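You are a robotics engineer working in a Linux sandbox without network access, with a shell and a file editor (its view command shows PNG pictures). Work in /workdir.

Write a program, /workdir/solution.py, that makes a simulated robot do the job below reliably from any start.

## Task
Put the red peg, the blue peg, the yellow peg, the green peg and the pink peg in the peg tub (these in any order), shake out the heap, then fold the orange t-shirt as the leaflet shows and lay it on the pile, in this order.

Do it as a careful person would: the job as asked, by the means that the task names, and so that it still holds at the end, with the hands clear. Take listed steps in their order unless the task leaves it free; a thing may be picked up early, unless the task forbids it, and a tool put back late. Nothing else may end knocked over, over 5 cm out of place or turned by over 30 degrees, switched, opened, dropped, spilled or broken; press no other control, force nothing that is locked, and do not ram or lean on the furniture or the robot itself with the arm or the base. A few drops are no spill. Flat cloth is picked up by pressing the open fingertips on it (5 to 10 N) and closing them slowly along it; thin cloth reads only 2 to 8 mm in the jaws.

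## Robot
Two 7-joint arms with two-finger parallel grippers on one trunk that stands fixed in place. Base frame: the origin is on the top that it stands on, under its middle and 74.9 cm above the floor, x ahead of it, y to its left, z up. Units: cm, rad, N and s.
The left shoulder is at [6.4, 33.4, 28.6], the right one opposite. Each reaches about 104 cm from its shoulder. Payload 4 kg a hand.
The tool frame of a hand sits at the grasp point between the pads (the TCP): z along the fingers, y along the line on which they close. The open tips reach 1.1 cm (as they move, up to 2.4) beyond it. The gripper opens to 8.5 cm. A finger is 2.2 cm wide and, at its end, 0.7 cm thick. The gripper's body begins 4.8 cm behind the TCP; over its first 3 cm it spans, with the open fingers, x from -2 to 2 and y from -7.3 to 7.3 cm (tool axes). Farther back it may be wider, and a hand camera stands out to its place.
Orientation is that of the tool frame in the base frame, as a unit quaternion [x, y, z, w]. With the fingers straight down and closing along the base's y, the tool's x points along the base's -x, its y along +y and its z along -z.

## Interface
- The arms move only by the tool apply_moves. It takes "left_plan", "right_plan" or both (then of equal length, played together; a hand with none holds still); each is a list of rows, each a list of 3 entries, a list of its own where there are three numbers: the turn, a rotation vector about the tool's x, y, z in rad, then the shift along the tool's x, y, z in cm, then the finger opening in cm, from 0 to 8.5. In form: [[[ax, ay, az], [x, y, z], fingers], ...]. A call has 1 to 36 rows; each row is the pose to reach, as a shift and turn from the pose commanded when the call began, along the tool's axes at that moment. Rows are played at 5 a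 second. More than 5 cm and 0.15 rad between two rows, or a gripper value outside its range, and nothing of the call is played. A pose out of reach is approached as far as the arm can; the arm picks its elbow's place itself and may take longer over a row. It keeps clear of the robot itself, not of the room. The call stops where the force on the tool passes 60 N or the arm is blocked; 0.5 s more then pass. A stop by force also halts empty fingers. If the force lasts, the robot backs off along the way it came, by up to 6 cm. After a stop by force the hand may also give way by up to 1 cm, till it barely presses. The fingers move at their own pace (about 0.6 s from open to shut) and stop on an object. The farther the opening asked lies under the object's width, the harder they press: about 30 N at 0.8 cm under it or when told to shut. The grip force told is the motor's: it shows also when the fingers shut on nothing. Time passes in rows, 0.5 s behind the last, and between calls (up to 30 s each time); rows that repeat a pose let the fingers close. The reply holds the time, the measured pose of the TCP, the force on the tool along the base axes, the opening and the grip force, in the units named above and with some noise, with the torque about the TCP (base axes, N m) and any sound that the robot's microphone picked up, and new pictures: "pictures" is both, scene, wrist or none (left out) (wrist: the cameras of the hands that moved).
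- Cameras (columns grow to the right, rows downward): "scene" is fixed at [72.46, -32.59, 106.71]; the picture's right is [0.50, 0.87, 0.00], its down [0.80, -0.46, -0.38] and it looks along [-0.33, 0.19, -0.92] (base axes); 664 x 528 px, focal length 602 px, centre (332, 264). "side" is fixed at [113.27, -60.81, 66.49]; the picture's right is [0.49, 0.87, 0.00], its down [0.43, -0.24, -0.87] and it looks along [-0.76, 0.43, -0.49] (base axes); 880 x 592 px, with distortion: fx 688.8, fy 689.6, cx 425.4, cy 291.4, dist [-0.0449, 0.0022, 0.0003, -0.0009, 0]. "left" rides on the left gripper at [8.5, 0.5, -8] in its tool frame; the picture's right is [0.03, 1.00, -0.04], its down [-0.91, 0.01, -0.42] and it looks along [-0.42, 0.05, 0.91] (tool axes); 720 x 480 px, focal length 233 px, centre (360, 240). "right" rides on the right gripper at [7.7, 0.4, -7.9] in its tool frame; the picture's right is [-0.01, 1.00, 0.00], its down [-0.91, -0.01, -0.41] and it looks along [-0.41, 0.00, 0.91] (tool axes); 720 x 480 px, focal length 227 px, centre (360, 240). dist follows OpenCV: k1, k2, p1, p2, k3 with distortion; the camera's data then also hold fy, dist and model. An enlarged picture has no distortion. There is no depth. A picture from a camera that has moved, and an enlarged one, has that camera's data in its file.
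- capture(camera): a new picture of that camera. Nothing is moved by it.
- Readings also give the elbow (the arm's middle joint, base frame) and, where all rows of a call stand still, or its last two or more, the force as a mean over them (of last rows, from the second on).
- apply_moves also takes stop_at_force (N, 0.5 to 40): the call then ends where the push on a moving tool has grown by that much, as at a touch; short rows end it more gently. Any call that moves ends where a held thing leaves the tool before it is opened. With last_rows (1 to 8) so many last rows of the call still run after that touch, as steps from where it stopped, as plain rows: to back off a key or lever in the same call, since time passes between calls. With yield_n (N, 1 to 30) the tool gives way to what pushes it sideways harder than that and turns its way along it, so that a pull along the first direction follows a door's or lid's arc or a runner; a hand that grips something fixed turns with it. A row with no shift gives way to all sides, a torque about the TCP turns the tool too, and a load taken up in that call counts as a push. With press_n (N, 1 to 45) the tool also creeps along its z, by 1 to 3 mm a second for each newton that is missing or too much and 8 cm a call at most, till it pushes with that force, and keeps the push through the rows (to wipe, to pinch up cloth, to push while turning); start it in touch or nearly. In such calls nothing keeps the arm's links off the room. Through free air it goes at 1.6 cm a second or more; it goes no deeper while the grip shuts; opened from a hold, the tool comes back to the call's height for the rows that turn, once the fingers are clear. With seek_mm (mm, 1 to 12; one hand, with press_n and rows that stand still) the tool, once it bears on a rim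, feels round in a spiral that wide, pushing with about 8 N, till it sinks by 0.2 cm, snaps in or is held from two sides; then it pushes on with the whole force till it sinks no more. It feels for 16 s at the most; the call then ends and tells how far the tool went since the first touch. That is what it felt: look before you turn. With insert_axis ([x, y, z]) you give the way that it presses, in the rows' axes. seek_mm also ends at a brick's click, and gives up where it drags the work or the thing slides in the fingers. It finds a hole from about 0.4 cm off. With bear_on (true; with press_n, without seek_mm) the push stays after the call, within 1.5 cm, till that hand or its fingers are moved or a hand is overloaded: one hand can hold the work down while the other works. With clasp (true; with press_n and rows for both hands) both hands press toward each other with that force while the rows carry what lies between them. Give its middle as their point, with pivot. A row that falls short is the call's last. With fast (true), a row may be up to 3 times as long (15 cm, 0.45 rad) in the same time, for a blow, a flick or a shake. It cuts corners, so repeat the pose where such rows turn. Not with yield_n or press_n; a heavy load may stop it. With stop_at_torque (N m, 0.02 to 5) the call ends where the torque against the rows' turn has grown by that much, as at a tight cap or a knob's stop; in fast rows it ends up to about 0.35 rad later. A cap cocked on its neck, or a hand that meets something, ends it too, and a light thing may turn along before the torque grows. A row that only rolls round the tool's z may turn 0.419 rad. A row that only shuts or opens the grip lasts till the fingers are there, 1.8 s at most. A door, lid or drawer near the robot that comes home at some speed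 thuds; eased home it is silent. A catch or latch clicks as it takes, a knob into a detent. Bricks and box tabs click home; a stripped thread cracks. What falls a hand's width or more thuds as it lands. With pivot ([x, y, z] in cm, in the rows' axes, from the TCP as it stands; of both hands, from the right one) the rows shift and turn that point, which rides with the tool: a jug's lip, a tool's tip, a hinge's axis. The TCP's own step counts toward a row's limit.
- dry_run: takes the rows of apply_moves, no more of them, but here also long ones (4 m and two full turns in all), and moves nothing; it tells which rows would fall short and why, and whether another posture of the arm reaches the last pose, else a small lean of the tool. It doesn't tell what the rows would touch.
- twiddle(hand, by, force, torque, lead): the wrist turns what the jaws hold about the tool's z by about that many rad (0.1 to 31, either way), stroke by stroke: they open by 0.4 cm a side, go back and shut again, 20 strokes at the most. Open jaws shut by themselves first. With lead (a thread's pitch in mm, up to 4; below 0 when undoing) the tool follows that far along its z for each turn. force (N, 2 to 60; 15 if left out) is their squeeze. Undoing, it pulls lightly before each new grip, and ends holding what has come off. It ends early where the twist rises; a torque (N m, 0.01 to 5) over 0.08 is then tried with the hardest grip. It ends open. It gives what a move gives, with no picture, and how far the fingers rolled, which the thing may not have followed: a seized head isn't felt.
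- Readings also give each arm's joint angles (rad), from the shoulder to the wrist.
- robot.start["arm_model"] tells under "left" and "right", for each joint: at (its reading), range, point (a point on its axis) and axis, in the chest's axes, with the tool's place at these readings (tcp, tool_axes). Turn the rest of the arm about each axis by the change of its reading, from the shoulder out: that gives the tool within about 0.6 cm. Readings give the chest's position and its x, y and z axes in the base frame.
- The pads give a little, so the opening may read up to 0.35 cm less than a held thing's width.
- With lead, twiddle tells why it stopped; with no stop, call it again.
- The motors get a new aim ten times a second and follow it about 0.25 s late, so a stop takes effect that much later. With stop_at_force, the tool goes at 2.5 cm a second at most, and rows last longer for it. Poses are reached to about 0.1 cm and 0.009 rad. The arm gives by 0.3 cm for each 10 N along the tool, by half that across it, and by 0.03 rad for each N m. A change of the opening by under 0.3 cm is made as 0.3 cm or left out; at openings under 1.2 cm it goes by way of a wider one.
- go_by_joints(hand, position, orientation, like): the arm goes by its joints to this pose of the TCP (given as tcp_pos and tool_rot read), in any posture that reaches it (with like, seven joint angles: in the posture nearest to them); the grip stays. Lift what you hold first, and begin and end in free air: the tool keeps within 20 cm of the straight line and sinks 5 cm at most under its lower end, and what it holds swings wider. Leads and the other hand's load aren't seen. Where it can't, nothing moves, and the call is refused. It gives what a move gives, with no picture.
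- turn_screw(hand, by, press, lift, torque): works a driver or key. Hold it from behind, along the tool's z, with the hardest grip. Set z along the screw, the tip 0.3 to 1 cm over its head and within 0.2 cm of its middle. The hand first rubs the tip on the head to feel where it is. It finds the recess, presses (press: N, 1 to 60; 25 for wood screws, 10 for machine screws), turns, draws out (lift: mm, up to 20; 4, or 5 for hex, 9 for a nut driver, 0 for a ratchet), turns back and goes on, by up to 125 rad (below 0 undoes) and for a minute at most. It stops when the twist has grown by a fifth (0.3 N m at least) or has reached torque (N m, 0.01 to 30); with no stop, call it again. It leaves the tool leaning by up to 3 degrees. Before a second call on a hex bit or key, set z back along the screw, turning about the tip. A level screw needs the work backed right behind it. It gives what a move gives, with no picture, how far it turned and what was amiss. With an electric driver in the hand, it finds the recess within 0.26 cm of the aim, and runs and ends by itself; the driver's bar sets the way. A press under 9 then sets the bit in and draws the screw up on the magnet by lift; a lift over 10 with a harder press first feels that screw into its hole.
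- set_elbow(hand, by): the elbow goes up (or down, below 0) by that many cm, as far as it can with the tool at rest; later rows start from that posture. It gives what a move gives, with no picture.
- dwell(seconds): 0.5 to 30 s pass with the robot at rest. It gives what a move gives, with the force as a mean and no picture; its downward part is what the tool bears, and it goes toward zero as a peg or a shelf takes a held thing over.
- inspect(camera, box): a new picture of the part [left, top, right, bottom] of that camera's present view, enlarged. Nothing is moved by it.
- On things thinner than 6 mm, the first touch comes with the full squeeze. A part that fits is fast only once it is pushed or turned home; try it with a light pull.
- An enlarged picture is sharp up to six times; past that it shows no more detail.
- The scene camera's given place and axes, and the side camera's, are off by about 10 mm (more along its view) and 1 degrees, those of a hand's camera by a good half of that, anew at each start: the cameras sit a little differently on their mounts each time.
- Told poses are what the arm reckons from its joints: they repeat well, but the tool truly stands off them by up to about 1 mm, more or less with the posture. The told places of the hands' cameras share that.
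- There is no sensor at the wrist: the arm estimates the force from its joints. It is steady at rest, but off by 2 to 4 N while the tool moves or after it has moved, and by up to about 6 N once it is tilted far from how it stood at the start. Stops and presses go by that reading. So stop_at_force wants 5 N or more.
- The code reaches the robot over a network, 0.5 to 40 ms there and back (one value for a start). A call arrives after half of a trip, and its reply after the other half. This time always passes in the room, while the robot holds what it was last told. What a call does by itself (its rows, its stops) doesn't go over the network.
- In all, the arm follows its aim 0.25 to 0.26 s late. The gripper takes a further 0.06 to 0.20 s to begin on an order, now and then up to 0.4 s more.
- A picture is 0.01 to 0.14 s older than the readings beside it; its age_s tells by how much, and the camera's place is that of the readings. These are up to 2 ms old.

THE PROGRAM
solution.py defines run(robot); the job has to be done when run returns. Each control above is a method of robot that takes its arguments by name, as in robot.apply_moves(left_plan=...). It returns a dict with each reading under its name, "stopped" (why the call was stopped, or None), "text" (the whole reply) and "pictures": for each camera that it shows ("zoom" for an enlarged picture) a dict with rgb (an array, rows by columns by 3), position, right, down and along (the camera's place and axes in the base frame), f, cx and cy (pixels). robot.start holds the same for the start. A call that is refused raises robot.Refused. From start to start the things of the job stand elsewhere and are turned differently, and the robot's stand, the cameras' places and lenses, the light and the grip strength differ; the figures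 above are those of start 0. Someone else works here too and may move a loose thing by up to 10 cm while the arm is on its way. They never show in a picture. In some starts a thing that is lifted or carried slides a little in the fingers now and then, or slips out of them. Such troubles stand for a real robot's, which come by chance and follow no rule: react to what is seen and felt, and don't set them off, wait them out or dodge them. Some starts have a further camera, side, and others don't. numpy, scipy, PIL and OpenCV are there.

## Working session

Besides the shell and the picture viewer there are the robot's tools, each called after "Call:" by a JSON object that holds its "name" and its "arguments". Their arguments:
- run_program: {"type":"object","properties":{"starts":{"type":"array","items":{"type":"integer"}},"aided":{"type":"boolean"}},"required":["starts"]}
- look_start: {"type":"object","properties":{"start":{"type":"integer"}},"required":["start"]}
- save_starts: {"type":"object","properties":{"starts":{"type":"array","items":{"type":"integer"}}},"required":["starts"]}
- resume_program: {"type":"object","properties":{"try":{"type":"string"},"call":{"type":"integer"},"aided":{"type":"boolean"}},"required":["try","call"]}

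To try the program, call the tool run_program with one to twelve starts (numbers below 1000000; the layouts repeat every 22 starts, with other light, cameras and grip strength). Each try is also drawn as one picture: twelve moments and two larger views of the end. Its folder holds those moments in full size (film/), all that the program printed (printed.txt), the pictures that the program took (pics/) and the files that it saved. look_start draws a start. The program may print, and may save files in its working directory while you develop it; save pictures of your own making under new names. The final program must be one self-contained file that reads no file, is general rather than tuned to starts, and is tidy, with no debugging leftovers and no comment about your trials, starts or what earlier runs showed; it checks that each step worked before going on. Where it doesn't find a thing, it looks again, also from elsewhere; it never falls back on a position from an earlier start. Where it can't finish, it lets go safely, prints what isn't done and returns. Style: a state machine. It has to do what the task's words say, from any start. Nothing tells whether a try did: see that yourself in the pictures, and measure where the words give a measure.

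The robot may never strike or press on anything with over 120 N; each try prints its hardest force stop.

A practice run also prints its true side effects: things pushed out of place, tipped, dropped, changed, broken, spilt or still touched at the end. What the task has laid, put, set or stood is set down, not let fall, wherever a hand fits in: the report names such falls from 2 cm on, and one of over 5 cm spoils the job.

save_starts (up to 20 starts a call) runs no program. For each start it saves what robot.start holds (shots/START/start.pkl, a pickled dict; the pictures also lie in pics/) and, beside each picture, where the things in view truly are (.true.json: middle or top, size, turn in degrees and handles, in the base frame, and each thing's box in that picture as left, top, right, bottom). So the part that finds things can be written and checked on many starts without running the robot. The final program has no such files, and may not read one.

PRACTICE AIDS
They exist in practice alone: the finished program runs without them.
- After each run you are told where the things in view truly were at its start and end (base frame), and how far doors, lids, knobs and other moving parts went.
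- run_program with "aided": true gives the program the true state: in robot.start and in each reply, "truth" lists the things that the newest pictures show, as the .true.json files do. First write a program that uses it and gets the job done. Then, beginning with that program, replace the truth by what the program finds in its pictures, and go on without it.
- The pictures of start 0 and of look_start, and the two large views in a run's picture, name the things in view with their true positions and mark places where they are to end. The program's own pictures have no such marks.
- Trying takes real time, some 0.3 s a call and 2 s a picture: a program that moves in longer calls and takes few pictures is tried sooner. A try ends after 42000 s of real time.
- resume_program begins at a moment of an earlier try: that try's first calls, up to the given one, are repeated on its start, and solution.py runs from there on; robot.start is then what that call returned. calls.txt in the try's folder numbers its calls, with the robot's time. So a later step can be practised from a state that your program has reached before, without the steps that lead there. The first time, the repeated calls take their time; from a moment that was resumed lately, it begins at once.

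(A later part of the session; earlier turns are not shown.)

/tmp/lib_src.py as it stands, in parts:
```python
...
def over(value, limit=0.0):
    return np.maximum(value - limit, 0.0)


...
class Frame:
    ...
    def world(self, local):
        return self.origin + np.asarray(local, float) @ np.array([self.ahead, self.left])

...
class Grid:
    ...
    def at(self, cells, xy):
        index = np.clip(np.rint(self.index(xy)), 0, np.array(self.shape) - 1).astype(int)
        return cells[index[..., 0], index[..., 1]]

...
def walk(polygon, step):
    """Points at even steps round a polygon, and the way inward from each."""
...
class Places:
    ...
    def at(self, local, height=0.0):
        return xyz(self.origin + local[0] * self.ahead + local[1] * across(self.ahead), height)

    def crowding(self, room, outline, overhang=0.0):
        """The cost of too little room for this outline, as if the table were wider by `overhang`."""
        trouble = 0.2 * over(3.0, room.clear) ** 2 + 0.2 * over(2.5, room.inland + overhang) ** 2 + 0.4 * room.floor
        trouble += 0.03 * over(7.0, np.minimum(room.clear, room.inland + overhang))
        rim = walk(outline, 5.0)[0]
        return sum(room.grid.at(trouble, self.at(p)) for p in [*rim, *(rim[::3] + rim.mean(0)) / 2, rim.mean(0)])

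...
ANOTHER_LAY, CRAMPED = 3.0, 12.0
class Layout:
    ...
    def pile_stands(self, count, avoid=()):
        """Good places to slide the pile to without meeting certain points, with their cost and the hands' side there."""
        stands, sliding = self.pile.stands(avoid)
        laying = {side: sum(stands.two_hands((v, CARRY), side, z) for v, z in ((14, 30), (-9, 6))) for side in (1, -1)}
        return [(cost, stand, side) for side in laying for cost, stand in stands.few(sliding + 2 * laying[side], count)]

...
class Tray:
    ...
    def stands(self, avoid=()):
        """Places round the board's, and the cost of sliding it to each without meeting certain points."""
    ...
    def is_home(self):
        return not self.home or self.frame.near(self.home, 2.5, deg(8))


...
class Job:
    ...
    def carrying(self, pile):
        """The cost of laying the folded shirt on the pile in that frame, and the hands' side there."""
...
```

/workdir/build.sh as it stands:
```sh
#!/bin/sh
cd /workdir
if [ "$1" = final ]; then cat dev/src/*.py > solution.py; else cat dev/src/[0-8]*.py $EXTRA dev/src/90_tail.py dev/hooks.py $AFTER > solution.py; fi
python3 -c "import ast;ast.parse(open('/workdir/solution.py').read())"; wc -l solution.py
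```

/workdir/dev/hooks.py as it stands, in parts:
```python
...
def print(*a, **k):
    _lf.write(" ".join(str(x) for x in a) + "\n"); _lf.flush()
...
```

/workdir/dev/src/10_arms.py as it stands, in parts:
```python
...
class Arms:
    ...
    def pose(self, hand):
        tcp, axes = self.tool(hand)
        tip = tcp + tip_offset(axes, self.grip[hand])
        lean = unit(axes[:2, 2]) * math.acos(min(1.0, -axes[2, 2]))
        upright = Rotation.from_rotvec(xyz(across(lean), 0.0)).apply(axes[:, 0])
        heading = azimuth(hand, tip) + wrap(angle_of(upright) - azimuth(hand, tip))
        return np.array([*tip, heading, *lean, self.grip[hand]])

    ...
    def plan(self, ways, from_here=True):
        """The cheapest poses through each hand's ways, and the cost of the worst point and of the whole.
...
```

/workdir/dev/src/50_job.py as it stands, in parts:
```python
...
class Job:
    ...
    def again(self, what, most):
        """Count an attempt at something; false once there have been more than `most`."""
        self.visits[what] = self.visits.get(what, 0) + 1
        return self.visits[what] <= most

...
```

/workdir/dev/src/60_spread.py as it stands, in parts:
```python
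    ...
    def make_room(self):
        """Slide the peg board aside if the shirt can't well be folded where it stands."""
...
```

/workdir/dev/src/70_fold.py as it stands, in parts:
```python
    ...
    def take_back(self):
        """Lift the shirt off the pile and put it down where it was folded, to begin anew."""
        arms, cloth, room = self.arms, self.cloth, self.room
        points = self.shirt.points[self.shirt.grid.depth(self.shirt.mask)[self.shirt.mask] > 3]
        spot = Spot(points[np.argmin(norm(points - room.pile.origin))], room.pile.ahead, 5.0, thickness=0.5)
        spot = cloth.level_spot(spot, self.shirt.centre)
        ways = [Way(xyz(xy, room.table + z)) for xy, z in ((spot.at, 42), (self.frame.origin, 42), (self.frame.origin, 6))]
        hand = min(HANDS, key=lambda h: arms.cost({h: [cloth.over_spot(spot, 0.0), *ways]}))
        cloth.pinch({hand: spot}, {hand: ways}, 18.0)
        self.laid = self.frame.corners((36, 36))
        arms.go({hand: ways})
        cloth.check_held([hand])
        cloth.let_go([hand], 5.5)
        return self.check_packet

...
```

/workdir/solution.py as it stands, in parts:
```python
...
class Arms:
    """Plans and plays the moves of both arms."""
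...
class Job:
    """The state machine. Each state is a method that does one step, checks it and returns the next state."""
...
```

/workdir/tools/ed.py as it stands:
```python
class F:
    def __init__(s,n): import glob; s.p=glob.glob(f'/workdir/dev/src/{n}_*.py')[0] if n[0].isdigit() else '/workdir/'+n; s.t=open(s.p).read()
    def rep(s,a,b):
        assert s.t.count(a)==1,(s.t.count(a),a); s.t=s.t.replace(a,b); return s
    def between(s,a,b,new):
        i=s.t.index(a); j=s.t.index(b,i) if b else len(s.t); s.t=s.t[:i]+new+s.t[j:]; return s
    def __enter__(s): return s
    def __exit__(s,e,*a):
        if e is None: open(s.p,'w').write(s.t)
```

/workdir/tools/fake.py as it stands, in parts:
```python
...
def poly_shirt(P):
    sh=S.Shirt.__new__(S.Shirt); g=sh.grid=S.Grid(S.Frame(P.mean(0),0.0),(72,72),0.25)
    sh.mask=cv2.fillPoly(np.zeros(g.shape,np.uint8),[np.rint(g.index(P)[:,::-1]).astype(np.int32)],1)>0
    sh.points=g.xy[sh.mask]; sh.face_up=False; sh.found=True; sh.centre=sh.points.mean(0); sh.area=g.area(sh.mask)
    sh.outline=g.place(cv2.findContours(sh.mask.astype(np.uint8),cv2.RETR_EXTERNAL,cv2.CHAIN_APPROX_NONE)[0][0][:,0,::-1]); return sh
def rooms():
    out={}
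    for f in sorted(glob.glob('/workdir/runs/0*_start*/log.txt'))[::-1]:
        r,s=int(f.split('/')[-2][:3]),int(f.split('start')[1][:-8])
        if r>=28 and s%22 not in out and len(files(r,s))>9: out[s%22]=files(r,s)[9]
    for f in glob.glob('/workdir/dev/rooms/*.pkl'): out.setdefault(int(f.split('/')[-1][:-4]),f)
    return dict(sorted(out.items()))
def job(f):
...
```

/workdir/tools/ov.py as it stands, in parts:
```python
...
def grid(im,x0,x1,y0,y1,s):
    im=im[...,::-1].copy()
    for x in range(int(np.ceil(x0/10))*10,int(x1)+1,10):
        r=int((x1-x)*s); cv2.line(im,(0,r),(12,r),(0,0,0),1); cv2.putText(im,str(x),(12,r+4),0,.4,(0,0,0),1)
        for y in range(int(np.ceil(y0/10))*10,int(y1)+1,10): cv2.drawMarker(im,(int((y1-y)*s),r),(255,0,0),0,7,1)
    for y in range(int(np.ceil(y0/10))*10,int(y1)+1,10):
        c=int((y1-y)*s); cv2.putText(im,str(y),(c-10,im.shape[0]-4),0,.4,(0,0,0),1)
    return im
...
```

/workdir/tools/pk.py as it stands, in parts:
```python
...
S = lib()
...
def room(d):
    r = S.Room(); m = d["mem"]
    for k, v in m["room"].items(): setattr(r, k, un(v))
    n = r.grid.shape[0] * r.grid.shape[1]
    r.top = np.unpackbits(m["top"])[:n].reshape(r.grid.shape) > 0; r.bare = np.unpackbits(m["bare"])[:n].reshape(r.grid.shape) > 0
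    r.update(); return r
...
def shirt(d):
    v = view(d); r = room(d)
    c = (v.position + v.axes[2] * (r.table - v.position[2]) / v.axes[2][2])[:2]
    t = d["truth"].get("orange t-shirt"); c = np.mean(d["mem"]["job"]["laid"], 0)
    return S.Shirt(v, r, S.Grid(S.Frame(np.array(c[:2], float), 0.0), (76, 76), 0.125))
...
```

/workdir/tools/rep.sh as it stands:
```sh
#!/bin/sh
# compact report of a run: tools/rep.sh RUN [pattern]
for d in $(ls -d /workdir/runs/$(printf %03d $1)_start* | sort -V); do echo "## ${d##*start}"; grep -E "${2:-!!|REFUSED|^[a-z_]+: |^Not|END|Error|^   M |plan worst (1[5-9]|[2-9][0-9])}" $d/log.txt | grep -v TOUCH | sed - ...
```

View /workdir/view/a.png

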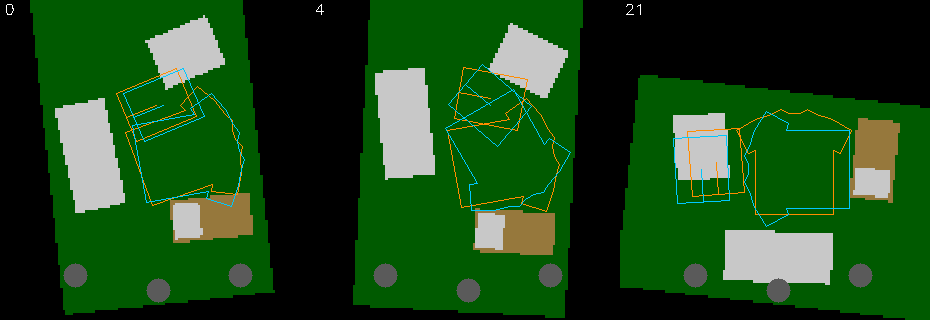

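```bash
cd /workdir/tools && cat > /tmp/t.py <<'E'
import sys; sys.path.insert(0,'/workdir/tools')
from fake import *
np.set_printoptions(precision=1,suppress=True,linewidth=200)
j,rb=job(rooms()[20]); sl=j.board.slide
def slide(g): print('slide',j.room.board,g,j.board.plan(g)[:2]); sl(g); print([j.arms.pose(h)*[1,1,1,57.3,57.3,57.3,1] for h in S.HANDS], np.round(j.worst))
j.board.slide=slide
try:
    while j.make_room()==j.make_room: print(j.layout.cost)
except S.Trouble as e: print(e, j.worst[-1])
j,rb=job(rooms()[1])
while j.make_room()==j.make_room: pass
j.frame=fr=j.layout.benches[1][1]; j.shirt=poly_shirt(fr.world([(20,9),(42,9),(42,-9),(20,-9)]))
for c,st,side in sorted(j.layout.pile_stands(9,S.walk(j.shirt.outline,5.)[0]),key=lambda x:x[0])[:12]: print(round(c,1),st.origin,round(math.degrees(st.angle)),side,np.array(j.carrying(st)),round(j.pile.plan(st)[0],1))
E
python3 /tmp/t.py
```

```text
slide Frame(origin=array([ 21.8, -10.4]), angle=np.float64(3.001966313430247)) Frame(origin=array([-20.2, -22.4]), angle=3.5255650890285457) (np.float64(2.8709186263032236), array([[ 0. , -9.5],
       [ 0. ,  9.5]]))
[array([-24.6, -12.2,  10.1, -82.4,   7.9,   1.1,   0. ]), array([-15.7, -33.5,  10.1, -52.4,   6.3,   4.9,   0. ])] [ 3.  3. 11.]
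44.08339399395487
the arms can't get there 58.47898136469141
5.6 [23.  58.4] 203 -1 [32.4 -1. ] 3.0
6.0 [26.  55.4] 188 -1 [29. -1.] 1.5
6.8 [20.  61.4] 218 -1 [137.3  -1. ] 3.1
8.3 [20.  61.4] 188 -1 [71.1 -1. ] 35.3
8.7 [17.  64.4] 203 -1 [95.4 -1. ] 34.9
9.3 [11.  64.4] 218 -1 [173.7  -1. ] 30.5
9.6 [23.  58.4] 173 -1 [65.6 -1. ] 3.6
10.4 [14.  61.4] 233 -1 [229.8  -1. ] 5.5
10.6 [23.  58.4] 233 -1 [233.8  -1. ] 1.0
14.9 [23.  49.4] 143 1 [59.9  1. ] 1.3
15.1 [26.  46.4] 128 1 [26.4 -1. ] 1.3
17.7 [20.  52.4] 158 1 [90.6  1. ] 1.3
```

```bash
cd /workdir && cat > /tmp/e.py <<'E'
import sys; sys.path.insert(0,'tools')
from ed import F
with F('50') as f: f.rep(", overhang=3.0",""); f.rep(", overhang=7.0","")
with F('40') as f:
    f.rep("    overhang: float\n","")
    f.rep('''places.crowding(room, outline, self.overhang) for places in (stands, halfway))
''','''places.crowding(room, outline, 8.0) for places in (stands, halfway))
        cost += 0.3 * over(2.5, np.min([room.grid.at(room.inland, stands.at(corner)) for corner in outline], 0))
        cost += 10 * over(18.0, stands.origin[:, 0])
''')
with F('60') as f:
    f.rep('if self.layout.cost > CRAMPED and self.again("make room", 2):','if self.layout.cost > CRAMPED and board.is_home() and self.again("make room", 2):')
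E
python3 /tmp/e.py; cd tools; (python3 dry.py 0 2 3 4 5 6 7 8 > /tmp/o1 &) ; python3 dry.py 1 14 17 19 20 21; cp ../view/a.png ../view/b.png; sleep 45; cat /tmp/o1
```

```text
1 board [  9. -24.] 0 side  1 bench 18.6 [20. 22.] 280 hem 1 shou 0 side 4 hem 2 pile 1 [32. 49.] 188 pile 3 pile 2 sim 158 cpu 37
1 board [  9. -24.] 0 side -1 bench 20.2 [ 28. -16.] 100 hem 1 shou 1 side 4 hem 3 pile 1 [32. 49.] 188 pile 3 pile 2 sim 156 cpu 36
14 board [  9. -18.] 1 side  1 bench 15.8 [20. 22.] 280 hem 1 shou 0 side 4 hem 2 pile 0 [35. 44.] 174 pile 2 pile 0 sim 159 cpu 37
14 board [  9. -18.] 1 side -1 bench 15.0 [32. 20.] 260 hem 1 shou 1 side 3 hem 3 pile 1 [35. 45.] 174 pile 2 pile 0 sim 155 cpu 36
17 board [  6. -24.] 0 side  1 bench 6.5 [ 20. -22.] 70 hem 1 shou 1 side 2 hem 3 pile 0 [38. 47.] 188 pile 3 pile 0 sim 125 cpu 33
17 board [  6. -24.] 0 side -1 bench 7.3 [ 36. -16.] 110 hem 1 shou 1 side 4 hem 1 pile 0 [38. 47.] 188 pile 3 pile 0 sim 126 cpu 36
19 board [  6. -24.] 1 side  1 bench 9.0 [ 18. -22.] 70 hem 1 shou 1 side 6 hem 2 pile 1 [33. 51.] 192 pile 5 pile 1 sim 153 cpu 36
19 board [  6. -24.] 1 side -1 bench 10.0 [ 36. -16.] 110 hem 1 shou 1 side 4 hem 1 pile 0 [39. 42.] 192 pile 4 pile 1 sim 156 cpu 38
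20 board [  6. -18.] 1 side  1 bench 30.1 [6. 6.] 30 hem 19 shou 3 side 4 hem 12 pile 2 [34. 48.] 188 pile 11 pile 3 sim 176 cpu 40
20 board [  6. -18.] 1 side -1 bench 26.7 [ 30. -10.] 100 hem 2 shou 1 side 3 hem 3 pile 2 [37. 51.] 203 pile 8 pile 3 sim 155 cpu 36
21 board [0. 0.] 0 side  1 bench 1.0 [30. -6.] 0 hem 1 shou 0 side 1 hem 1 pile 0 [51. 25.] 184 pile 2 pile 1 sim 129 cpu 31
21 board [0. 0.] 0 side -1 bench 6.8 [ 48. -28.] 90 hem 2 shou 1 side 2 hem 2 pile 1 [48. 30.] 183 pile 2 pile 1 sim 133 cpu 29
/workdir/view/a.png (640, 1550, 3)
0 board [0. 0.] 0 side  1 bench 9.4 [48.  8.] 290 hem 1 shou 3 side 1 hem 6 pile 2 [74.  1.] 113 pile 4 pile 2 sim 136 cpu 23
0 board [0. 0.] 0 side -1 bench 13.6 [50.  8.] 280 hem 1 shou 3 side 0 hem 2 pile 2 [74. -2.] 113 pile 4 pile 2 sim 135 cpu 23
2 board [-6.  9.] 1 side  1 bench 9.6 [46.  8.] 270 hem 0 shou 2 side 1 hem 2 pile 1 [70. -7.] 97 pile 3 pile 1 sim 147 cpu 30
2 board [-6.  9.] 1 side -1 bench 8.2 [58.  8.] 240 hem 1 shou 1 side 2 hem 2 pile 1 [67. -4.] 112 pile 4 pile 1 sim 151 cpu 31
3 board [0. 0.] 0 side  1 bench 11.3 [46.  6.] 290 hem 1 shou 3 side 1 hem 3 pile 2 [79. -6.] 81 pile 3 pile 2 sim 135 cpu 21
3 board [0. 0.] 0 side -1 bench 13.9 [ 78. -10.] 200 hem 3 shou 1 side 4 hem 3 pile 2 [76. -8.] 36 pile 3 pile 2 sim 138 cpu 25
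4 board [0. 0.] 0 side  1 bench 9.3 [48.  6.] 280 hem 1 shou 3 side 1 hem 2 pile 3 [77. -9.] 79 pile 3 pile 3 sim 137 cpu 23
4 board [0. 0.] 0 side -1 bench 8.6 [72. -4.] 210 hem 2 shou 1 side 3 hem 2 pile 3 [74. -9.] 49 pile 3 pile 3 sim 134 cpu 23
5 board [0. 0.] 0 side  1 bench 11.6 [48.  8.] 280 hem 1 shou 2 side 0 hem 2 pile 2 [ 80. -15.] 46 pile 3 pile 2 sim 134 cpu 23
5 board [0. 0.] 0 side -1 bench 14.8 [ 78. -18.] 170 hem 4 shou 1 side 2 hem 3 pile 2 [ 77. -12.] 61 pile 3 pile 2 sim 134 cpu 29
6 board [-3. 42.] 0 side  1 bench 4.7 [28.  4.] 300 hem 1 shou 2 side 1 hem 3 pile 3 [66. -7.] 103 pile 4 pile 1 sim 154 cpu 32
6 board [-3. 42.] 0 side -1 bench 3.3 [46. 10.] 240 hem 0 shou 0 side 1 hem 2 pile 1 [ 63. -10.] 73 pile 2 pile 1 sim 155 cpu 31
7 board [-3. 42.] 0 side  1 bench 4.3 [36.  2.] 280 hem 1 shou 4 side 1 hem 3 pile 1 [ 72. -11.] 103 pile 3 pile 1 sim 155 cpu 32
7 board [-3. 42.] 0 side -1 bench 4.7 [60. -6.] 210 hem 1 shou 1 side 2 hem 1 pile 1 [ 66. -13.] 58 pile 5 pile 1 sim 156 cpu 31
8 board [0. 0.] 0 side  1 bench 9.1 [48. 12.] 290 hem 1 shou 2 side 2 hem 5 pile 2 [80. -1.] 108 pile 4 pile 2 sim 132 cpu 24
8 board [0. 0.] 0 side -1 bench 11.2 [52. 16.] 280 hem 1 shou 2 side 1 hem 5 pile 2 [80.  1.] 108 pile 5 pile 2 sim 132 cpu 23
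/workdir/view/a.png (640, 1550, 3)
```

View /workdir/view/b.png

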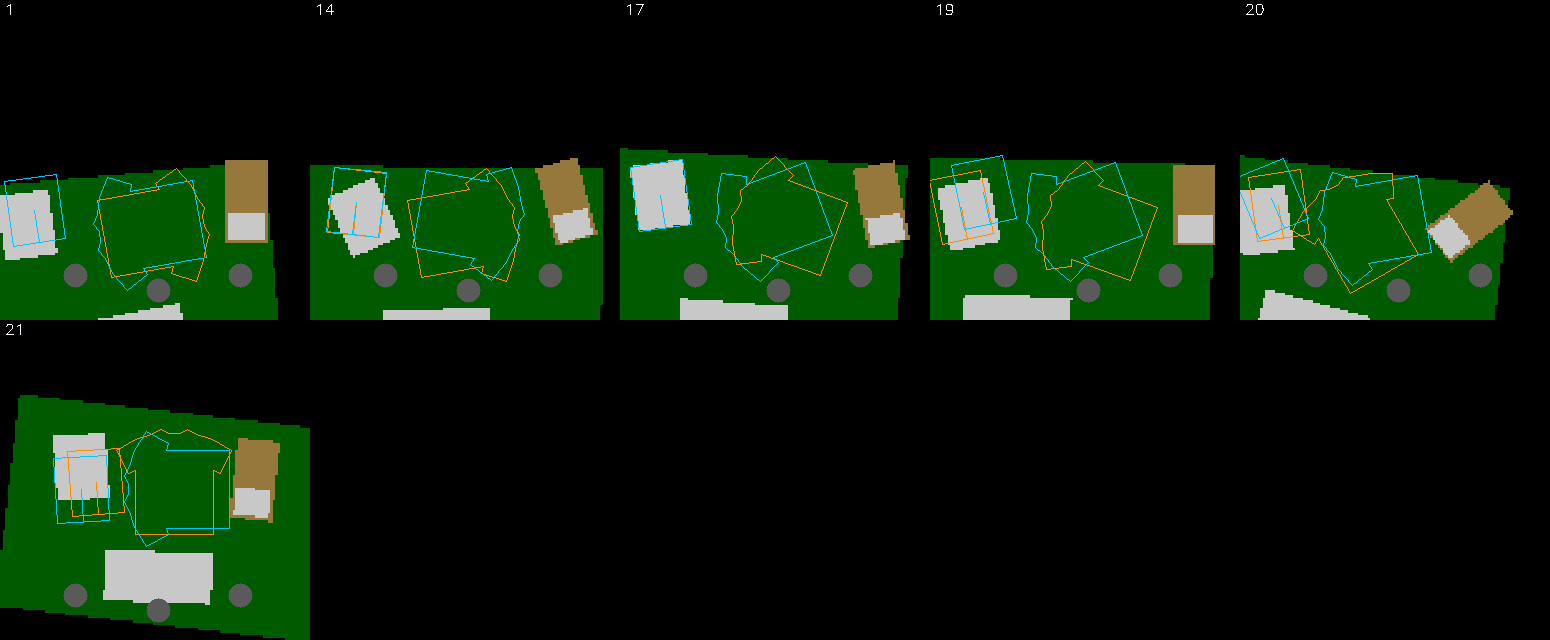

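```bash
cd /workdir && sed -i 's/room.pile.ahead, 5.0, thickness=0.5)/room.pile.ahead, 5.0, thickness=1.0)/' dev/src/70_fold.py && cat > dev/cap2.py <<'E'


# ======== development cap, with one forced take-back
_logged2 = Arms.call
def _capped(self, control, **kw):
    if _S["t"] > 680: raise RuntimeError("CAP")
    return _logged2(self, control, **kw)
Arms.call = _capped
_cp, _so = Job.check_pile, Job.shake_out
def check_pile(self):
    _cp(self); _S["taken"] = _S.get("taken", 0) + 1
    return self.take_back if _S["taken"] < 3 else self.give_up
def shake_out(self): return self.give_up if _S.get("taken") else _so(self)
Job.check_pile, Job.shake_out = check_pile, shake_out
E
AFTER="dev/cap2.py" ./build.sh; python3 -m pyflakes solution.py 2>/dev/null | head
```

```text
2240 solution.py
```

Call:
{"name": "run_program", "arguments": {"starts": [23,36,39,41,42,34,35,37,40,28,29,24], "aided": true}}

```text
start 23: the program ran to its end; ended at 155 s after 99 calls; force stops 0; side effects: none; picture: runs/031_start23/film.png
truly, at the start (base frame, cm): red peg middle [28.8, -25.5, 0.5], turned -38.0 degrees; peg tub inside top [17.0, -11.9, 1.2], turned 92.0 degrees; blue peg middle [28.2, -11.6, 1.4], turned 180.0 degrees; yellow peg middle [28.6, -6.1, 1.4], turned -177.0 degrees; green peg middle [41.6, -24.9, 0.5], turned -125.0 degrees; pink peg middle [41.7, -8.0, 1.4], turned -109.0 degrees; orange t-shirt middle [5.4, 15.9, 3.1], its own corners (two of the hem, then the upper outer ends) [[13.3, 16.8, 0.0], [6.1, 15.6, 0.0], [0.0, 25.5, 0.0], [11.3, 8.5, 0.0]], the middle of its top edge [-3.0, 17.7, 0.4], 20% lying open; peg board middle [27.0, -11.6, 0.4], turned 92.0 degrees
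truly, at the end (base frame, cm): red peg middle [17.1, -12.0, 1.8], turned 2.0 degrees; peg tub inside top [17.0, -11.9, 1.2], turned 92.0 degrees; blue peg middle [17.1, -15.5, 1.8], turned -177.0 degrees; yellow peg middle [16.9, -7.3, 1.8], turned 174.0 degrees; green peg middle [16.9, -10.2, 1.8], turned -178.0 degrees; pink peg middle [16.9, -13.6, 1.8], turned 180.0 degrees; orange t-shirt middle [5.4, 15.9, 3.1], its own corners (two of the hem, then the upper outer ends) [[13.3, 16.8, 0.0], [6.1, 15.6, 0.0], [0.0, 25.5, 0.0], [11.3, 8.5, 0.0]], the middle of its top edge [-3.0, 17.7, 0.4], 20% lying open; peg tub middle [17.0, -11.9, 2.6], turned 92.0 degrees; peg board middle [27.0, -11.6, 0.4], turned 92.0 degrees

start 36: the program ran to its end; ended at 154 s after 96 calls; force stops 0; side effects: none; picture: runs/031_start36/film.png
truly, at the start (base frame, cm): red peg middle [28.3, -26.8, 1.0], turned -177.0 degrees; peg tub inside top [16.9, -21.2, 0.8], turned 89.0 degrees; blue peg middle [28.1, -21.4, 1.0], turned 177.0 degrees; yellow peg middle [28.7, -16.0, 1.0], turned -180.0 degrees; green peg middle [40.9, -32.4, 0.6], turned -117.0 degrees; pink peg middle [24.2, -35.0, 0.1], turned -87.0 degrees; orange t-shirt middle [10.0, 15.5, 2.7], its own corners (two of the hem, then the upper outer ends) [[17.8, 16.6, -0.4], [10.7, 15.2, -0.4], [4.3, 25.0, -0.4], [16.1, 8.3, -0.4]], the middle of its top edge [1.5, 17.1, 0.0], 21% lying open; peg board middle [26.9, -21.3, 0.0], turned 89.0 degrees
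truly, at the end (base frame, cm): red peg middle [16.7, -15.9, 1.4], turned 179.0 degrees; peg tub inside top [16.9, -20.9, 0.8], turned 90.0 degrees; blue peg middle [17.1, -24.3, 1.4], turned -179.0 degrees; yellow peg middle [17.1, -20.6, 1.4], turned 175.0 degrees; green peg middle [16.5, -18.1, 1.6], turned -178.0 degrees; pink peg middle [16.7, -22.4, 1.4], turned -180.0 degrees; orange t-shirt middle [10.0, 15.5, 2.7], its own corners (two of the hem, then the upper outer ends) [[17.8, 16.6, -0.4], [10.7, 15.2, -0.4], [4.3, 25.0, -0.4], [16.1, 8.3, -0.4]], the middle of its top edge [1.5, 17.1, 0.0], 21% lying open; peg tub middle [16.9, -20.9, 2.2], turned 90.0 degrees; peg board middle [26.9, -21.3, 0.0], turned 89.0 degrees

start 39: the program ran to its end; ended at 149 s after 94 calls; force stops 0; side effects: none; picture: runs/031_start39/film.png
truly, at the start (base frame, cm): red peg middle [17.6, -30.3, 0.5], turned 8.0 degrees; peg tub inside top [19.4, -16.7, 1.2], turned 86.0 degrees; blue peg middle [30.5, -17.4, 1.4], turned 174.0 degrees; yellow peg middle [31.5, -12.1, 1.4], turned 177.0 degrees; green peg middle [46.7, -25.5, 0.7], turned -118.0 degrees; pink peg middle [43.1, -14.0, 1.4], turned -83.0 degrees; orange t-shirt middle [14.9, 16.5, 3.1], its own corners (two of the hem, then the upper outer ends) [[22.7, 18.0, 0.1], [15.6, 16.2, 0.1], [8.7, 25.6, 0.0], [21.4, 9.6, 0.0]], the middle of its top edge [6.3, 17.6, 0.4], 21% lying open; peg board middle [29.3, -17.4, 0.4], turned 86.0 degrees
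truly, at the end (base frame, cm): red peg middle [19.6, -16.9, 1.8], turned -8.0 degrees; peg tub inside top [19.4, -16.7, 1.2], turned 86.0 degrees; blue peg middle [20.3, -12.9, 1.8], turned 180.0 degrees; yellow peg middle [19.5, -20.2, 1.8], turned 176.0 degrees; green peg middle [19.4, -18.8, 2.0], turned -6.0 degrees; pink peg middle [19.8, -15.0, 1.8], turned -5.0 degrees; orange t-shirt middle [14.9, 16.5, 3.1], its own corners (two of the hem, then the upper outer ends) [[22.7, 18.0, 0.1], [15.6, 16.2, 0.1], [8.7, 25.6, 0.0], [21.4, 9.6, 0.0]], the middle of its top edge [6.3, 17.6, 0.4], 21% lying open; peg tub middle [19.4, -16.7, 2.6], turned 86.0 degrees; peg board middle [29.3, -17.4, 0.4], turned 86.0 degrees; folded cream t-shirt middle [37.5, 45.5, 3.9], turned 101.0 degrees; folded blue t-shirt middle [37.3, 45.7, 1.8], turned 99.0 degrees; pile board middle [37.5, 46.0, 0.4], turned 100.0 degrees

start 41: the program ran to its end; ended at 148 s after 92 calls; force stops 0; side effects: none; picture: runs/031_start41/film.png
truly, at the start (base frame, cm): red peg middle [27.7, -31.4, -0.1], turned 29.0 degrees; peg tub inside top [19.2, -18.0, 0.6], turned 89.0 degrees; blue peg middle [30.4, -18.3, 0.8], turned 177.0 degrees; yellow peg middle [31.1, -12.9, 0.8], turned 180.0 degrees; green peg middle [43.2, -26.7, 0.8], turned -85.0 degrees; pink peg middle [40.3, -15.1, 0.8], turned -174.0 degrees; orange t-shirt middle [13.1, 16.2, 2.5], its own corners (two of the hem, then the upper outer ends) [[20.7, 18.4, -0.5], [13.9, 16.0, -0.5], [6.1, 24.7, -0.6], [20.2, 9.9, -0.6]], the middle of its top edge [4.5, 16.5, -0.2], 20% lying open; peg board middle [29.2, -18.2, -0.2], turned 89.0 degrees; peg tub middle [19.2, -18.0, 2.0], turned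 89.0 degrees
truly, at the end (base frame, cm): red peg middle [19.4, -17.7, 1.2], turned 1.0 degrees; peg tub inside top [19.2, -17.9, 0.6], turned 89.0 degrees; blue peg middle [19.4, -21.3, 1.2], turned 178.0 degrees; yellow peg middle [19.4, -14.4, 1.2], turned 179.0 degrees; green peg middle [19.4, -16.1, 2.4], turned 179.0 degrees; pink peg middle [19.2, -19.1, 1.4], turned 177.0 degrees; orange t-shirt middle [13.1, 16.2, 2.5], its own corners (two of the hem, then the upper outer ends) [[20.7, 18.4, -0.5], [13.9, 16.0, -0.5], [6.1, 24.7, -0.6], [20.2, 9.9, -0.6]], the middle of its top edge [4.5, 16.5, -0.2], 20% lying open; peg board middle [29.2, -18.2, -0.2], turned 89.0 degrees; peg tub middle [19.2, -17.9, 2.0], turned 89.0 degrees

start 42: the program ran to its end; ended at 143 s after 94 calls; force stops 0; side effects: none; picture: runs/031_start42/film.png
truly, at the start (base frame, cm): red peg middle [23.6, -16.3, 0.7], turned 177.0 degrees; peg tub inside top [12.8, -9.6, 0.5], turned 83.0 degrees; blue peg middle [24.0, -10.9, 0.7], turned 171.0 degrees; yellow peg middle [25.2, -5.6, 0.7], turned 174.0 degrees; green peg middle [35.2, -25.9, -0.2], turned -60.0 degrees; pink peg middle [36.7, -9.6, 0.7], turned 91.0 degrees; orange t-shirt middle [30.9, 19.6, 2.1], its own corners (two of the hem, then the upper outer ends) [[38.4, 20.2, 0.0], [34.6, 20.8, -0.6], [28.4, 30.7, -0.7], [37.5, 17.4, -0.7]], the middle of its top edge [24.6, 22.5, -0.7], 19% lying open; peg board middle [22.8, -10.7, -0.3], turned 83.0 degrees
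truly, at the end (base frame, cm): red peg middle [12.6, -13.3, 1.1], turned 174.0 degrees; peg tub inside top [12.8, -9.5, 0.5], turned 83.0 degrees; blue peg middle [13.6, -5.9, 1.1], turned 172.0 degrees; yellow peg middle [12.9, -9.5, 1.1], turned 175.0 degrees; green peg middle [12.7, -11.7, 1.3], turned 173.0 degrees; pink peg middle [13.0, -7.9, 1.1], turned 171.0 degrees; orange t-shirt middle [30.9, 19.6, 2.1], its own corners (two of the hem, then the upper outer ends) [[38.4, 20.2, 0.0], [34.6, 20.8, -0.6], [28.4, 30.7, -0.7], [37.5, 17.4, -0.7]], the middle of its top edge [24.6, 22.5, -0.7], 19% lying open; peg tub middle [12.8, -9.5, 1.9], turned 83.0 degrees; peg board middle [22.8, -10.7, -0.3], turned 83.0 degrees

start 34: the program ran to its end; ended at 153 s after 92 calls; force stops 0; side effects: none; picture: runs/031_start34/film.png
truly, at the start (base frame, cm): red peg middle [22.8, -24.0, 1.3], turned 99.0 degrees; peg tub inside top [27.3, -12.1, 1.1], turned 5.0 degrees; blue peg middle [14.2, -20.4, 0.4], turned -74.0 degrees; yellow peg middle [33.6, -23.4, 1.3], turned 96.0 degrees; green peg middle [16.3, -33.8, 0.4], turned -85.0 degrees; pink peg middle [33.8, -37.1, 1.3], turned 52.0 degrees; orange t-shirt middle [58.2, -2.5, 2.9], its own corners (two of the hem, then the upper outer ends) [[56.5, -10.3, -0.1], [57.7, -3.1, -0.1], [69.1, -0.5, -0.1], [49.3, -5.7, -0.1]], the middle of its top edge [62.7, 4.9, 0.3], 20% lying open; folding leaflet middle [56.2, 25.0, 13.0], turned 1.0 degrees; peg board middle [28.1, -22.1, 0.2], turned 5.0 degrees; peg tub middle [27.3, -12.1, 2.5], turned 5.0 degrees
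truly, at the end (base frame, cm): red peg middle [30.7, -11.8, 1.7], turned 97.0 degrees; peg tub inside top [27.3, -12.1, 1.1], turned 5.0 degrees; blue peg middle [27.3, -12.3, 1.7], turned -82.0 degrees; yellow peg middle [23.8, -12.5, 1.7], turned 96.0 degrees; green peg middle [29.0, -12.6, 1.7], turned -77.0 degrees; pink peg middle [25.5, -12.2, 1.7], turned 92.0 degrees; orange t-shirt middle [58.2, -2.5, 2.9], its own corners (two of the hem, then the upper outer ends) [[56.5, -10.3, -0.1], [57.7, -3.1, -0.1], [69.1, -0.5, -0.1], [49.3, -5.7, -0.1]], the middle of its top edge [62.7, 4.9, 0.3], 20% lying open; peg board middle [28.1, -22.1, 0.2], turned 5.0 degrees; peg tub middle [27.3, -12.1, 2.5], turned 5.0 degrees

start 35: the program ran to its end; ended at 144 s after 93 calls; force stops 0; side effects: none; picture: runs/031_start35/film.png
truly, at the start (base frame, cm): red peg middle [19.2, -19.5, 1.4], turned 93.0 degrees; peg tub inside top [24.8, -8.1, 1.2], turned -1.0 degrees; blue peg middle [24.6, -19.3, 1.4], turned 87.0 degrees; yellow peg middle [30.0, -20.0, 1.4], turned 90.0 degrees; green peg middle [10.7, -22.5, 0.5], turned -122.0 degrees; pink peg middle [26.4, -32.7, 1.4], turned 157.0 degrees; orange t-shirt middle [53.9, -0.2, 3.1], its own corners (two of the hem, then the upper outer ends) [[55.0, -8.0, 0.0], [53.6, -0.9, 0.0], [63.3, 5.6, 0.0], [46.6, -6.2, 0.0]], the middle of its top edge [55.4, 8.4, 0.4], 21% lying open; folding leaflet middle [51.3, 25.2, 13.2], turned 2.0 degrees; peg tub middle [24.8, -8.1, 2.6], turned -1.0 degrees; peg board middle [24.6, -18.1, 0.4], turned -1.0 degrees
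truly, at the end (base frame, cm): red peg middle [20.3, -7.8, 1.8], turned 97.0 degrees; peg tub inside top [24.8, -8.1, 1.2], turned -1.0 degrees; blue peg middle [28.4, -8.2, 1.8], turned 86.0 degrees; yellow peg middle [24.1, -8.1, 1.8], turned 99.0 degrees; green peg middle [26.3, -8.0, 2.0], turned -99.0 degrees; pink peg middle [22.3, -8.3, 2.2], turned -80.0 degrees; orange t-shirt middle [53.9, -0.2, 3.1], its own corners (two of the hem, then the upper outer ends) [[55.0, -8.0, 0.0], [53.6, -0.9, 0.0], [63.3, 5.6, 0.0], [46.6, -6.2, 0.0]], the middle of its top edge [55.4, 8.4, 0.4], 21% lying open; peg tub middle [24.8, -8.1, 2.6], turned -1.0 degrees; peg board middle [24.6, -18.1, 0.4], turned -1.0 degrees; folding leaflet middle [51.3, 25.2, 13.2], turned 2.0 degrees

start 37: the program ran to its end; ended at 153 s after 91 calls; force stops 0; side effects: none; picture: runs/031_start37/film.png
truly, at the start (base frame, cm): red peg middle [19.2, -37.5, 0.1], turned -40.0 degrees; peg tub inside top [28.3, -10.6, 0.8], turned 5.0 degrees; blue peg middle [29.3, -21.8, 1.0], turned 93.0 degrees; yellow peg middle [34.7, -21.9, 1.0], turned 96.0 degrees; green peg middle [17.1, -28.4, 0.1], turned 114.0 degrees; pink peg middle [33.6, -36.8, 0.8], turned -141.0 degrees; orange t-shirt middle [65.0, 1.7, 2.6], its own corners (two of the hem, then the upper outer ends) [[65.5, -6.2, -0.4], [64.7, 1.0, -0.4], [74.8, 6.7, -0.4], [57.4, -3.9, -0.4]], the middle of its top edge [67.2, 10.1, 0.0], 20% lying open; folding leaflet middle [52.4, 27.0, 12.7], turned 11.0 degrees; peg tub middle [28.3, -10.6, 2.2], turned 5.0 degrees; peg board middle [29.2, -20.6, -0.1], turned 5.0 degrees
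truly, at the end (base frame, cm): red peg middle [26.8, -11.2, 1.8], turned -81.0 degrees; peg tub inside top [28.3, -10.6, 0.8], turned 5.0 degrees; blue peg middle [31.9, -10.7, 1.4], turned 94.0 degrees; yellow peg middle [24.9, -11.0, 1.4], turned 97.0 degrees; green peg middle [28.6, -10.9, 1.4], turned 99.0 degrees; pink peg middle [30.5, -10.5, 1.6], turned -84.0 degrees; orange t-shirt middle [65.0, 1.7, 2.6], its own corners (two of the hem, then the upper outer ends) [[65.5, -6.2, -0.4], [64.7, 1.0, -0.4], [74.8, 6.7, -0.4], [57.4, -3.9, -0.4]], the middle of its top edge [67.2, 10.1, 0.0], 20% lying open; peg board middle [29.2, -20.6, -0.1], turned 5.0 degrees; peg tub middle [28.3, -10.6, 2.2], turned 5.0 degrees

start 40: the program ran to its end; ended at 334 s after 202 calls; force stops 0; side effects: none; picture: runs/031_start40/film.png
truly, at the start (base frame, cm): red peg middle [15.6, -35.0, -0.1], turned -84.0 degrees; peg tub inside top [24.6, -10.0, 0.6], turned 5.0 degrees; blue peg middle [25.7, -21.1, 0.8], turned 93.0 degrees; yellow peg middle [31.1, -21.2, 0.8], turned 96.0 degrees; green peg middle [12.2, -11.9, -0.1], turned -64.0 degrees; pink peg middle [29.8, -33.6, 0.8], turned -19.0 degrees; orange t-shirt middle [57.8, 0.1, 2.5], its own corners (two of the hem, then the upper outer ends) [[61.3, -7.1, -0.5], [57.8, -0.7, -0.5], [65.1, 8.4, -0.6], [52.8, -7.9, -0.6]], the middle of its top edge [56.7, 8.7, -0.2], 21% lying open; folding leaflet middle [49.3, 25.9, 12.6], turned 0.0 degrees; peg tub middle [24.6, -10.0, 2.0], turned 5.0 degrees; peg board middle [25.5, -20.0, -0.2], turned 5.0 degrees
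truly, at the end (base frame, cm): red peg middle [12.6, -30.1, -0.1], turned -84.0 degrees; peg tub inside top [24.6, -10.0, 0.6], turned 5.0 degrees; blue peg middle [28.5, -9.8, 1.2], turned 94.0 degrees; yellow peg middle [24.4, -9.9, 1.2], turned 98.0 degrees; green peg middle [21.4, -10.3, 1.2], turned -85.0 degrees; pink peg middle [26.6, -9.7, 1.2], turned -90.0 degrees; orange t-shirt middle [57.8, 0.1, 2.5], its own corners (two of the hem, then the upper outer ends) [[61.3, -7.1, -0.5], [57.8, -0.7, -0.5], [65.1, 8.4, -0.6], [52.8, -7.9, -0.6]], the middle of its top edge [56.7, 8.7, -0.2], 21% lying open; folding leaflet middle [49.3, 25.9, 12.6], turned 0.0 degrees

start 28: the program ran to its end; ended at 139 s after 91 calls; force stops 0; side effects: none; picture: runs/031_start28/film.png
truly, at the start (base frame, cm): red peg middle [18.6, -22.6, 1.5], turned 96.0 degrees; peg tub inside top [23.5, -10.9, 1.3], turned 2.0 degrees; blue peg middle [29.8, -37.3, 1.4], turned 75.0 degrees; yellow peg middle [29.4, -22.5, 1.5], turned 93.0 degrees; green peg middle [14.8, -38.2, 1.2], turned -119.0 degrees; pink peg middle [11.4, -14.6, 0.6], turned 75.0 degrees; orange t-shirt middle [59.3, -3.8, 3.1], its own corners (two of the hem, then the upper outer ends) [[63.1, -10.8, 0.1], [59.3, -4.5, 0.1], [66.2, 4.9, 0.1], [54.7, -12.0, 0.1]], the middle of its top edge [57.9, 4.8, 0.5], 21% lying open; folding leaflet middle [65.6, 23.1, 13.2], turned 6.0 degrees; peg tub middle [23.5, -10.9, 2.7], turned 2.0 degrees
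truly, at the end (base frame, cm): red peg middle [20.1, -11.3, 1.9], turned 94.0 degrees; peg tub inside top [23.5, -10.9, 1.3], turned 2.0 degrees; blue peg middle [25.3, -10.7, 1.9], turned 94.0 degrees; yellow peg middle [23.4, -11.0, 1.9], turned 96.0 degrees; green peg middle [21.7, -12.4, 1.9], turned -88.0 degrees; pink peg middle [27.2, -10.2, 1.9], turned 88.0 degrees; orange t-shirt middle [59.3, -3.8, 3.1], its own corners (two of the hem, then the upper outer ends) [[63.1, -10.8, 0.1], [59.3, -4.5, 0.1], [66.2, 4.9, 0.1], [54.7, -12.0, 0.1]], the middle of its top edge [57.9, 4.8, 0.5], 21% lying open; peg tub middle [23.5, -10.9, 2.7], turned 2.0 degrees; peg board middle [24.0, -20.9, 0.4], turned 2.0 degrees; folding leaflet middle [65.6, 23.1, 13.2], turned 6.0 degrees

start 29: the program ran to its end; ended at 159 s after 96 calls; force stops 0; side effects: none; picture: runs/031_start29/film.png
truly, at the start (base frame, cm): red peg middle [26.6, -38.3, 1.4], turned -149.0 degrees; peg tub inside top [26.9, -13.6, 1.2], turned 0.0 degrees; blue peg middle [26.9, -24.8, 1.4], turned 88.0 degrees; yellow peg middle [33.2, -39.1, 1.4], turned -34.0 degrees; green peg middle [16.3, -39.7, 0.7], turned -42.0 degrees; pink peg middle [13.8, -21.7, 0.5], turned 66.0 degrees; orange t-shirt middle [59.7, -5.2, 3.1], its own corners (two of the hem, then the upper outer ends) [[61.4, -12.9, 0.0], [59.4, -5.9, 0.0], [68.6, 1.3, 0.0], [53.0, -11.9, 0.0]], the middle of its top edge [60.5, 3.5, 0.4], 20% lying open; peg tub middle [26.9, -13.6, 2.6], turned 0.0 degrees; peg board middle [26.9, -23.6, 0.3], turned 0.0 degrees; folding leaflet middle [62.5, 20.6, 13.2], turned 3.0 degrees
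truly, at the end (base frame, cm): red peg middle [26.6, -13.8, 1.8], turned -91.0 degrees; peg tub inside top [26.9, -13.6, 1.2], turned 0.0 degrees; blue peg middle [30.2, -13.6, 1.8], turned 91.0 degrees; yellow peg middle [28.7, -14.0, 1.8], turned -89.0 degrees; green peg middle [25.0, -13.6, 2.0], turned 90.0 degrees; pink peg middle [23.3, -13.6, 1.8], turned -88.0 degrees; orange t-shirt middle [59.7, -5.2, 3.1], its own corners (two of the hem, then the upper outer ends) [[61.4, -12.9, 0.0], [59.4, -5.9, 0.0], [68.6, 1.3, 0.0], [53.0, -11.9, 0.0]], the middle of its top edge [60.5, 3.5, 0.4], 20% lying open; peg tub middle [26.9, -13.6, 2.6], turned 0.0 degrees; peg board middle [26.9, -23.6, 0.3], turned 0.0 degrees; folding leaflet middle [62.5, 20.6, 13.2], turned 3.0 degrees

start 24: the program ran to its end; ended at 147 s after 92 calls; force stops 0; side effects: none; picture: runs/031_start24/film.png
truly, at the start (base frame, cm): red peg middle [21.2, -16.1, 1.2], turned 96.0 degrees; peg tub inside top [26.3, -4.5, 1.0], turned 2.0 degrees; blue peg middle [26.6, -15.7, 1.2], turned 90.0 degrees; yellow peg middle [12.3, -22.4, 0.3], turned -63.0 degrees; green peg middle [23.3, -25.8, 1.2], turned 86.0 degrees; pink peg middle [29.2, -30.4, 1.2], turned -139.0 degrees; orange t-shirt middle [53.8, 4.0, 2.9], its own corners (two of the hem, then the upper outer ends) [[56.1, -3.6, -0.2], [53.6, 3.3, -0.2], [62.3, 11.1, -0.2], [47.6, -3.1, -0.2]], the middle of its top edge [54.1, 12.7, 0.2], 21% lying open; peg tub middle [26.3, -4.5, 2.4], turned 2.0 degrees; folding leaflet middle [42.3, 27.5, 13.0], turned 6.0 degrees; peg board middle [26.5, -14.5, 0.2], turned 2.0 degrees
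truly, at the end (base frame, cm): red peg middle [22.4, -4.6, 1.6], turned 97.0 degrees; peg tub inside top [26.3, -4.5, 1.0], turned 2.0 degrees; blue peg middle [29.8, -4.3, 1.6], turned 95.0 degrees; yellow peg middle [27.6, -4.6, 1.8], turned -84.0 degrees; green peg middle [26.0, -4.6, 1.6], turned 94.0 degrees; pink peg middle [23.9, -4.7, 1.8], turned -86.0 degrees; orange t-shirt middle [53.8, 4.0, 2.9], its own corners (two of the hem, then the upper outer ends) [[56.1, -3.6, -0.2], [53.6, 3.3, -0.2], [62.3, 11.1, -0.2], [47.6, -3.1, -0.2]], the middle of its top edge [54.1, 12.7, 0.2], 21% lying open; peg board middle [26.5, -14.5, 0.2], turned 2.0 degrees; peg tub middle [26.3, -4.5, 2.4], turned 2.0 degrees; folding leaflet middle [42.3, 27.5, 13.0], turned 6.0 degrees
```

```bash
cd /workdir && W=170 tools/rep.sh 31 '!!|REFUSED|^[a-z_]+: |^Not|Error|plan worst (1[5-9]|[2-9][0-9])' | uniq | cut -c1-170 | head -70
```

```text
## 23
AttributeError: 'Job' object has no attribute 'plan_layout'
## 24
AttributeError: 'Job' object has no attribute 'plan_layout'
## 28
AttributeError: 'Job' object has no attribute 'plan_layout'
## 29
AttributeError: 'Job' object has no attribute 'plan_layout'
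## 34
AttributeError: 'Job' object has no attribute 'plan_layout'
## 35
AttributeError: 'Job' object has no attribute 'plan_layout'
## 36
AttributeError: 'Job' object has no attribute 'plan_layout'
## 37
AttributeError: 'Job' object has no attribute 'plan_layout'
## 39
AttributeError: 'Job' object has no attribute 'plan_layout'
## 40
c88 apply_m12 R[14.1,-29.7,9.1] h78 l[-12,-38] o4.0 F[-0,0,0] sw9 !! right hand out of reach: row 12 (row 12: the arm would meet the robot's body; short by 1.6 cm and 0.0
c91 apply_m2 R[14.1,-29.7,9] h78 l[-13,-38] o4.0 F[-2,1,-0] sw7 !! right hand out of reach: row 2 (row 2: the arm would meet the robot's body; short by 1.6 cm and 0.087 r
take_peg: a move fell short
c98 apply_m12 R[14.1,-29.9,8.9] h81 l[-11,-39] o4.0 F[-1,1,0] sw11 !! right hand out of reach: row 12 (row 12: the arm would meet the robot's body; short by 1.3 cm and 0.
c101 apply_m2 R[14.1,-29.7,8.9] h80 l[-12,-38] o4.0 F[1,1,-1] sw5 !! right hand out of reach: row 2 (row 2: the arm would meet the robot's body; short by 1.4 cm and 0.087
take_peg: a move fell short
c108 apply_m13 R[13.9,-29.6,9] h81 l[-11,-39] o4.0 F[-1,1,-2] sw12 !! right hand out of reach: row 13 (row 13: the arm would meet the robot's body; short by 1.4 cm and 0.
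c111 apply_m2 R[14.1,-29.6,9] h81 l[-11,-39] o4.0 F[-1,-1,0] sw7 !! right hand out of reach: row 2 (row 2: the arm would meet the robot's body; short by 1.4 cm and 0.087 
take_peg: a move fell short
c118 apply_m13 R[13.9,-29.5,9] h81 l[-10,-39] o4.0 F[-0,0,1] sw11 !! right hand out of reach: row 13 (row 13: the arm would meet the robot's body; short by 1.4 cm and 0.0
c121 apply_m2 R[13.9,-29.5,8.9] h82 l[-11,-39] o4.0 F[-1,0,-1] sw6 !! right hand out of reach: row 2 (row 2: the arm would meet the robot's body; short by 1.3 cm and 0.08
take_peg: a move fell short
c128 apply_m13 R[13.8,-29.6,8.9] h84 l[-17,-40] o4.0 F[-1,1,-1] sw12 !! right hand out of reach: row 13 (row 13: the arm would meet the robot's body; short by 1.1 cm and 
c132 apply_m2 R[13.8,-29.6,8.6] h84 l[-17,-40] o4.0 F[-2,1,0] sw7 !! right hand out of reach: row 1 (row 1: the arm would meet the robot's body; short by 3.1 cm and 0.052
take_peg: a move fell short
c138 apply_m13 R[14.1,-29.7,8.9] h81 l[-11,-39] o4.0 F[-1,-1,-1] sw11 !! right hand out of reach: row 13 (row 13: the arm would meet the robot's body; short by 1.4 cm and
c141 apply_m2 R[14,-29.6,9] h81 l[-11,-39] o4.0 F[-2,-0,-1] sw6 !! right hand out of reach: row 2 (row 2: the arm would meet the robot's body; short by 1.4 cm and 0.087 r
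take_peg: a move fell short
c148 apply_m13 R[14.1,-29.7,8.9] h81 l[-11,-39] o4.03 F[-1,1,-0] sw11 !! right hand out of reach: row 13 (row 13: the arm would meet the robot's body; short by 1.3 cm and
c151 apply_m2 R[14.1,-29.6,9] h81 l[-11,-39] o4.03 F[-2,0,-0] sw5 !! right hand out of reach: row 2 (row 2: the arm would meet the robot's body; short by 1.4 cm and 0.087
take_peg: a move fell short
c158 apply_m12 R[14.2,-29.9,8.9] h79 l[-12,-39] o4.03 F[-2,1,0] sw11 !! right hand out of reach: row 12 (row 12: the arm would meet the robot's body; short by 1.3 cm and 
c161 apply_m2 R[14,-29.7,8.9] h79 l[-13,-39] o4.03 F[-1,2,-0] sw6 !! right hand out of reach: row 2 (row 2: the arm would meet the robot's body; short by 1.3 cm and 0.087
c164 apply_m2 R[14,-29.7,8.6] h79 l[-13,-38] o4.03 F[-1,1,0] sw6 !! right hand out of reach: row 1 (row 1: the arm would meet the robot's body; short by 3.0 cm and 0.052 
take_peg: a move fell short
c170 apply_m12 R[14,-29.8,8.9] h79 l[-12,-39] o4.03 F[-1,1,-0] sw11 !! right hand out of reach: row 12 (row 12: the arm would meet the robot's body; short by 1.3 cm and 0
c174 apply_m2 R[14,-29.8,8.8] h79 l[-13,-39] o4.03 F[-1,0,-0] sw5 !! right hand out of reach: row 1 (row 1: the arm would meet the robot's body; short by 3.1 cm and 0.07 
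take_peg: a move fell short
c180 apply_m13 R[13.9,-29.7,8.9] h83 l[-9,-39] o4.03 F[-2,1,-1] sw12 !! right hand out of reach: row 13 (row 13: the arm would meet the robot's body; short by 1.3 cm and 
c184 apply_m2 R[14,-29.6,8.9] h83 l[-9,-39] o4.03 F[-1,1,-1] sw6 !! right hand out of reach: row 1 (row 1: the arm would meet the robot's body; short by 3.3 cm and 0.035 
take_peg: a move fell short
plan worst 23.5 0.12s {'left': [[42.0, 44.0, 36.0], [49.0, 31.0, 30.0], [50.0, 14.0, 30.0], [44.0, -4.0, 19.0], [32.0, -19.0, 14.0], [13.0, -30.0, 13.0], [13.0, -30.0, 8.
plan worst 35.9 0.13s {'left': [[42.0, 44.0, 36.0], [49.0, 31.0, 30.0], [50.0, 14.0, 30.0], [44.0, -4.0, 19.0], [32.0, -19.0, 14.0], [13.0, -30.0, 13.0], [13.0, -30.0, 8.
plan worst 23.5 0.15s {'right': [[26.0, -15.0, 27.0], [31.0, -18.0, 29.0], [36.0, -23.0, 31.0], [39.0, -29.0, 33.0], [41.0, -36.0, 34.0], [42.0, -44.0, 36.0], [42.0, -44.
c190 apply_m34 L[12.7,-30.2,13] h14 l[-27,-39] o4.0 F[0,-1,-0] sw11 R[42,-44.2,36] h-0 l[0,0] o4.0 F[-2,0,1] sw0 !! left hand out of reach: row 19 (row 19: the arm would 
c193 apply_m17 L[12.9,-30,12.5] h10 l[-27,-40] o4.0 F[-1,-0,-0] sw7 R[42,-44,36] h-0 l[0,0] o4.0 F[-1,-1,-0] sw1 !! left hand out of reach: row 3 (row 3: the arm would me
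take_peg: a move fell short
Not done: put the pegs in the tub; shake out the heap; fold the t-shirt; lay it neatly on the pile
## 41
AttributeError: 'Job' object has no attribute 'plan_layout'
## 42
AttributeError: 'Job' object has no attribute 'plan_layout'
```

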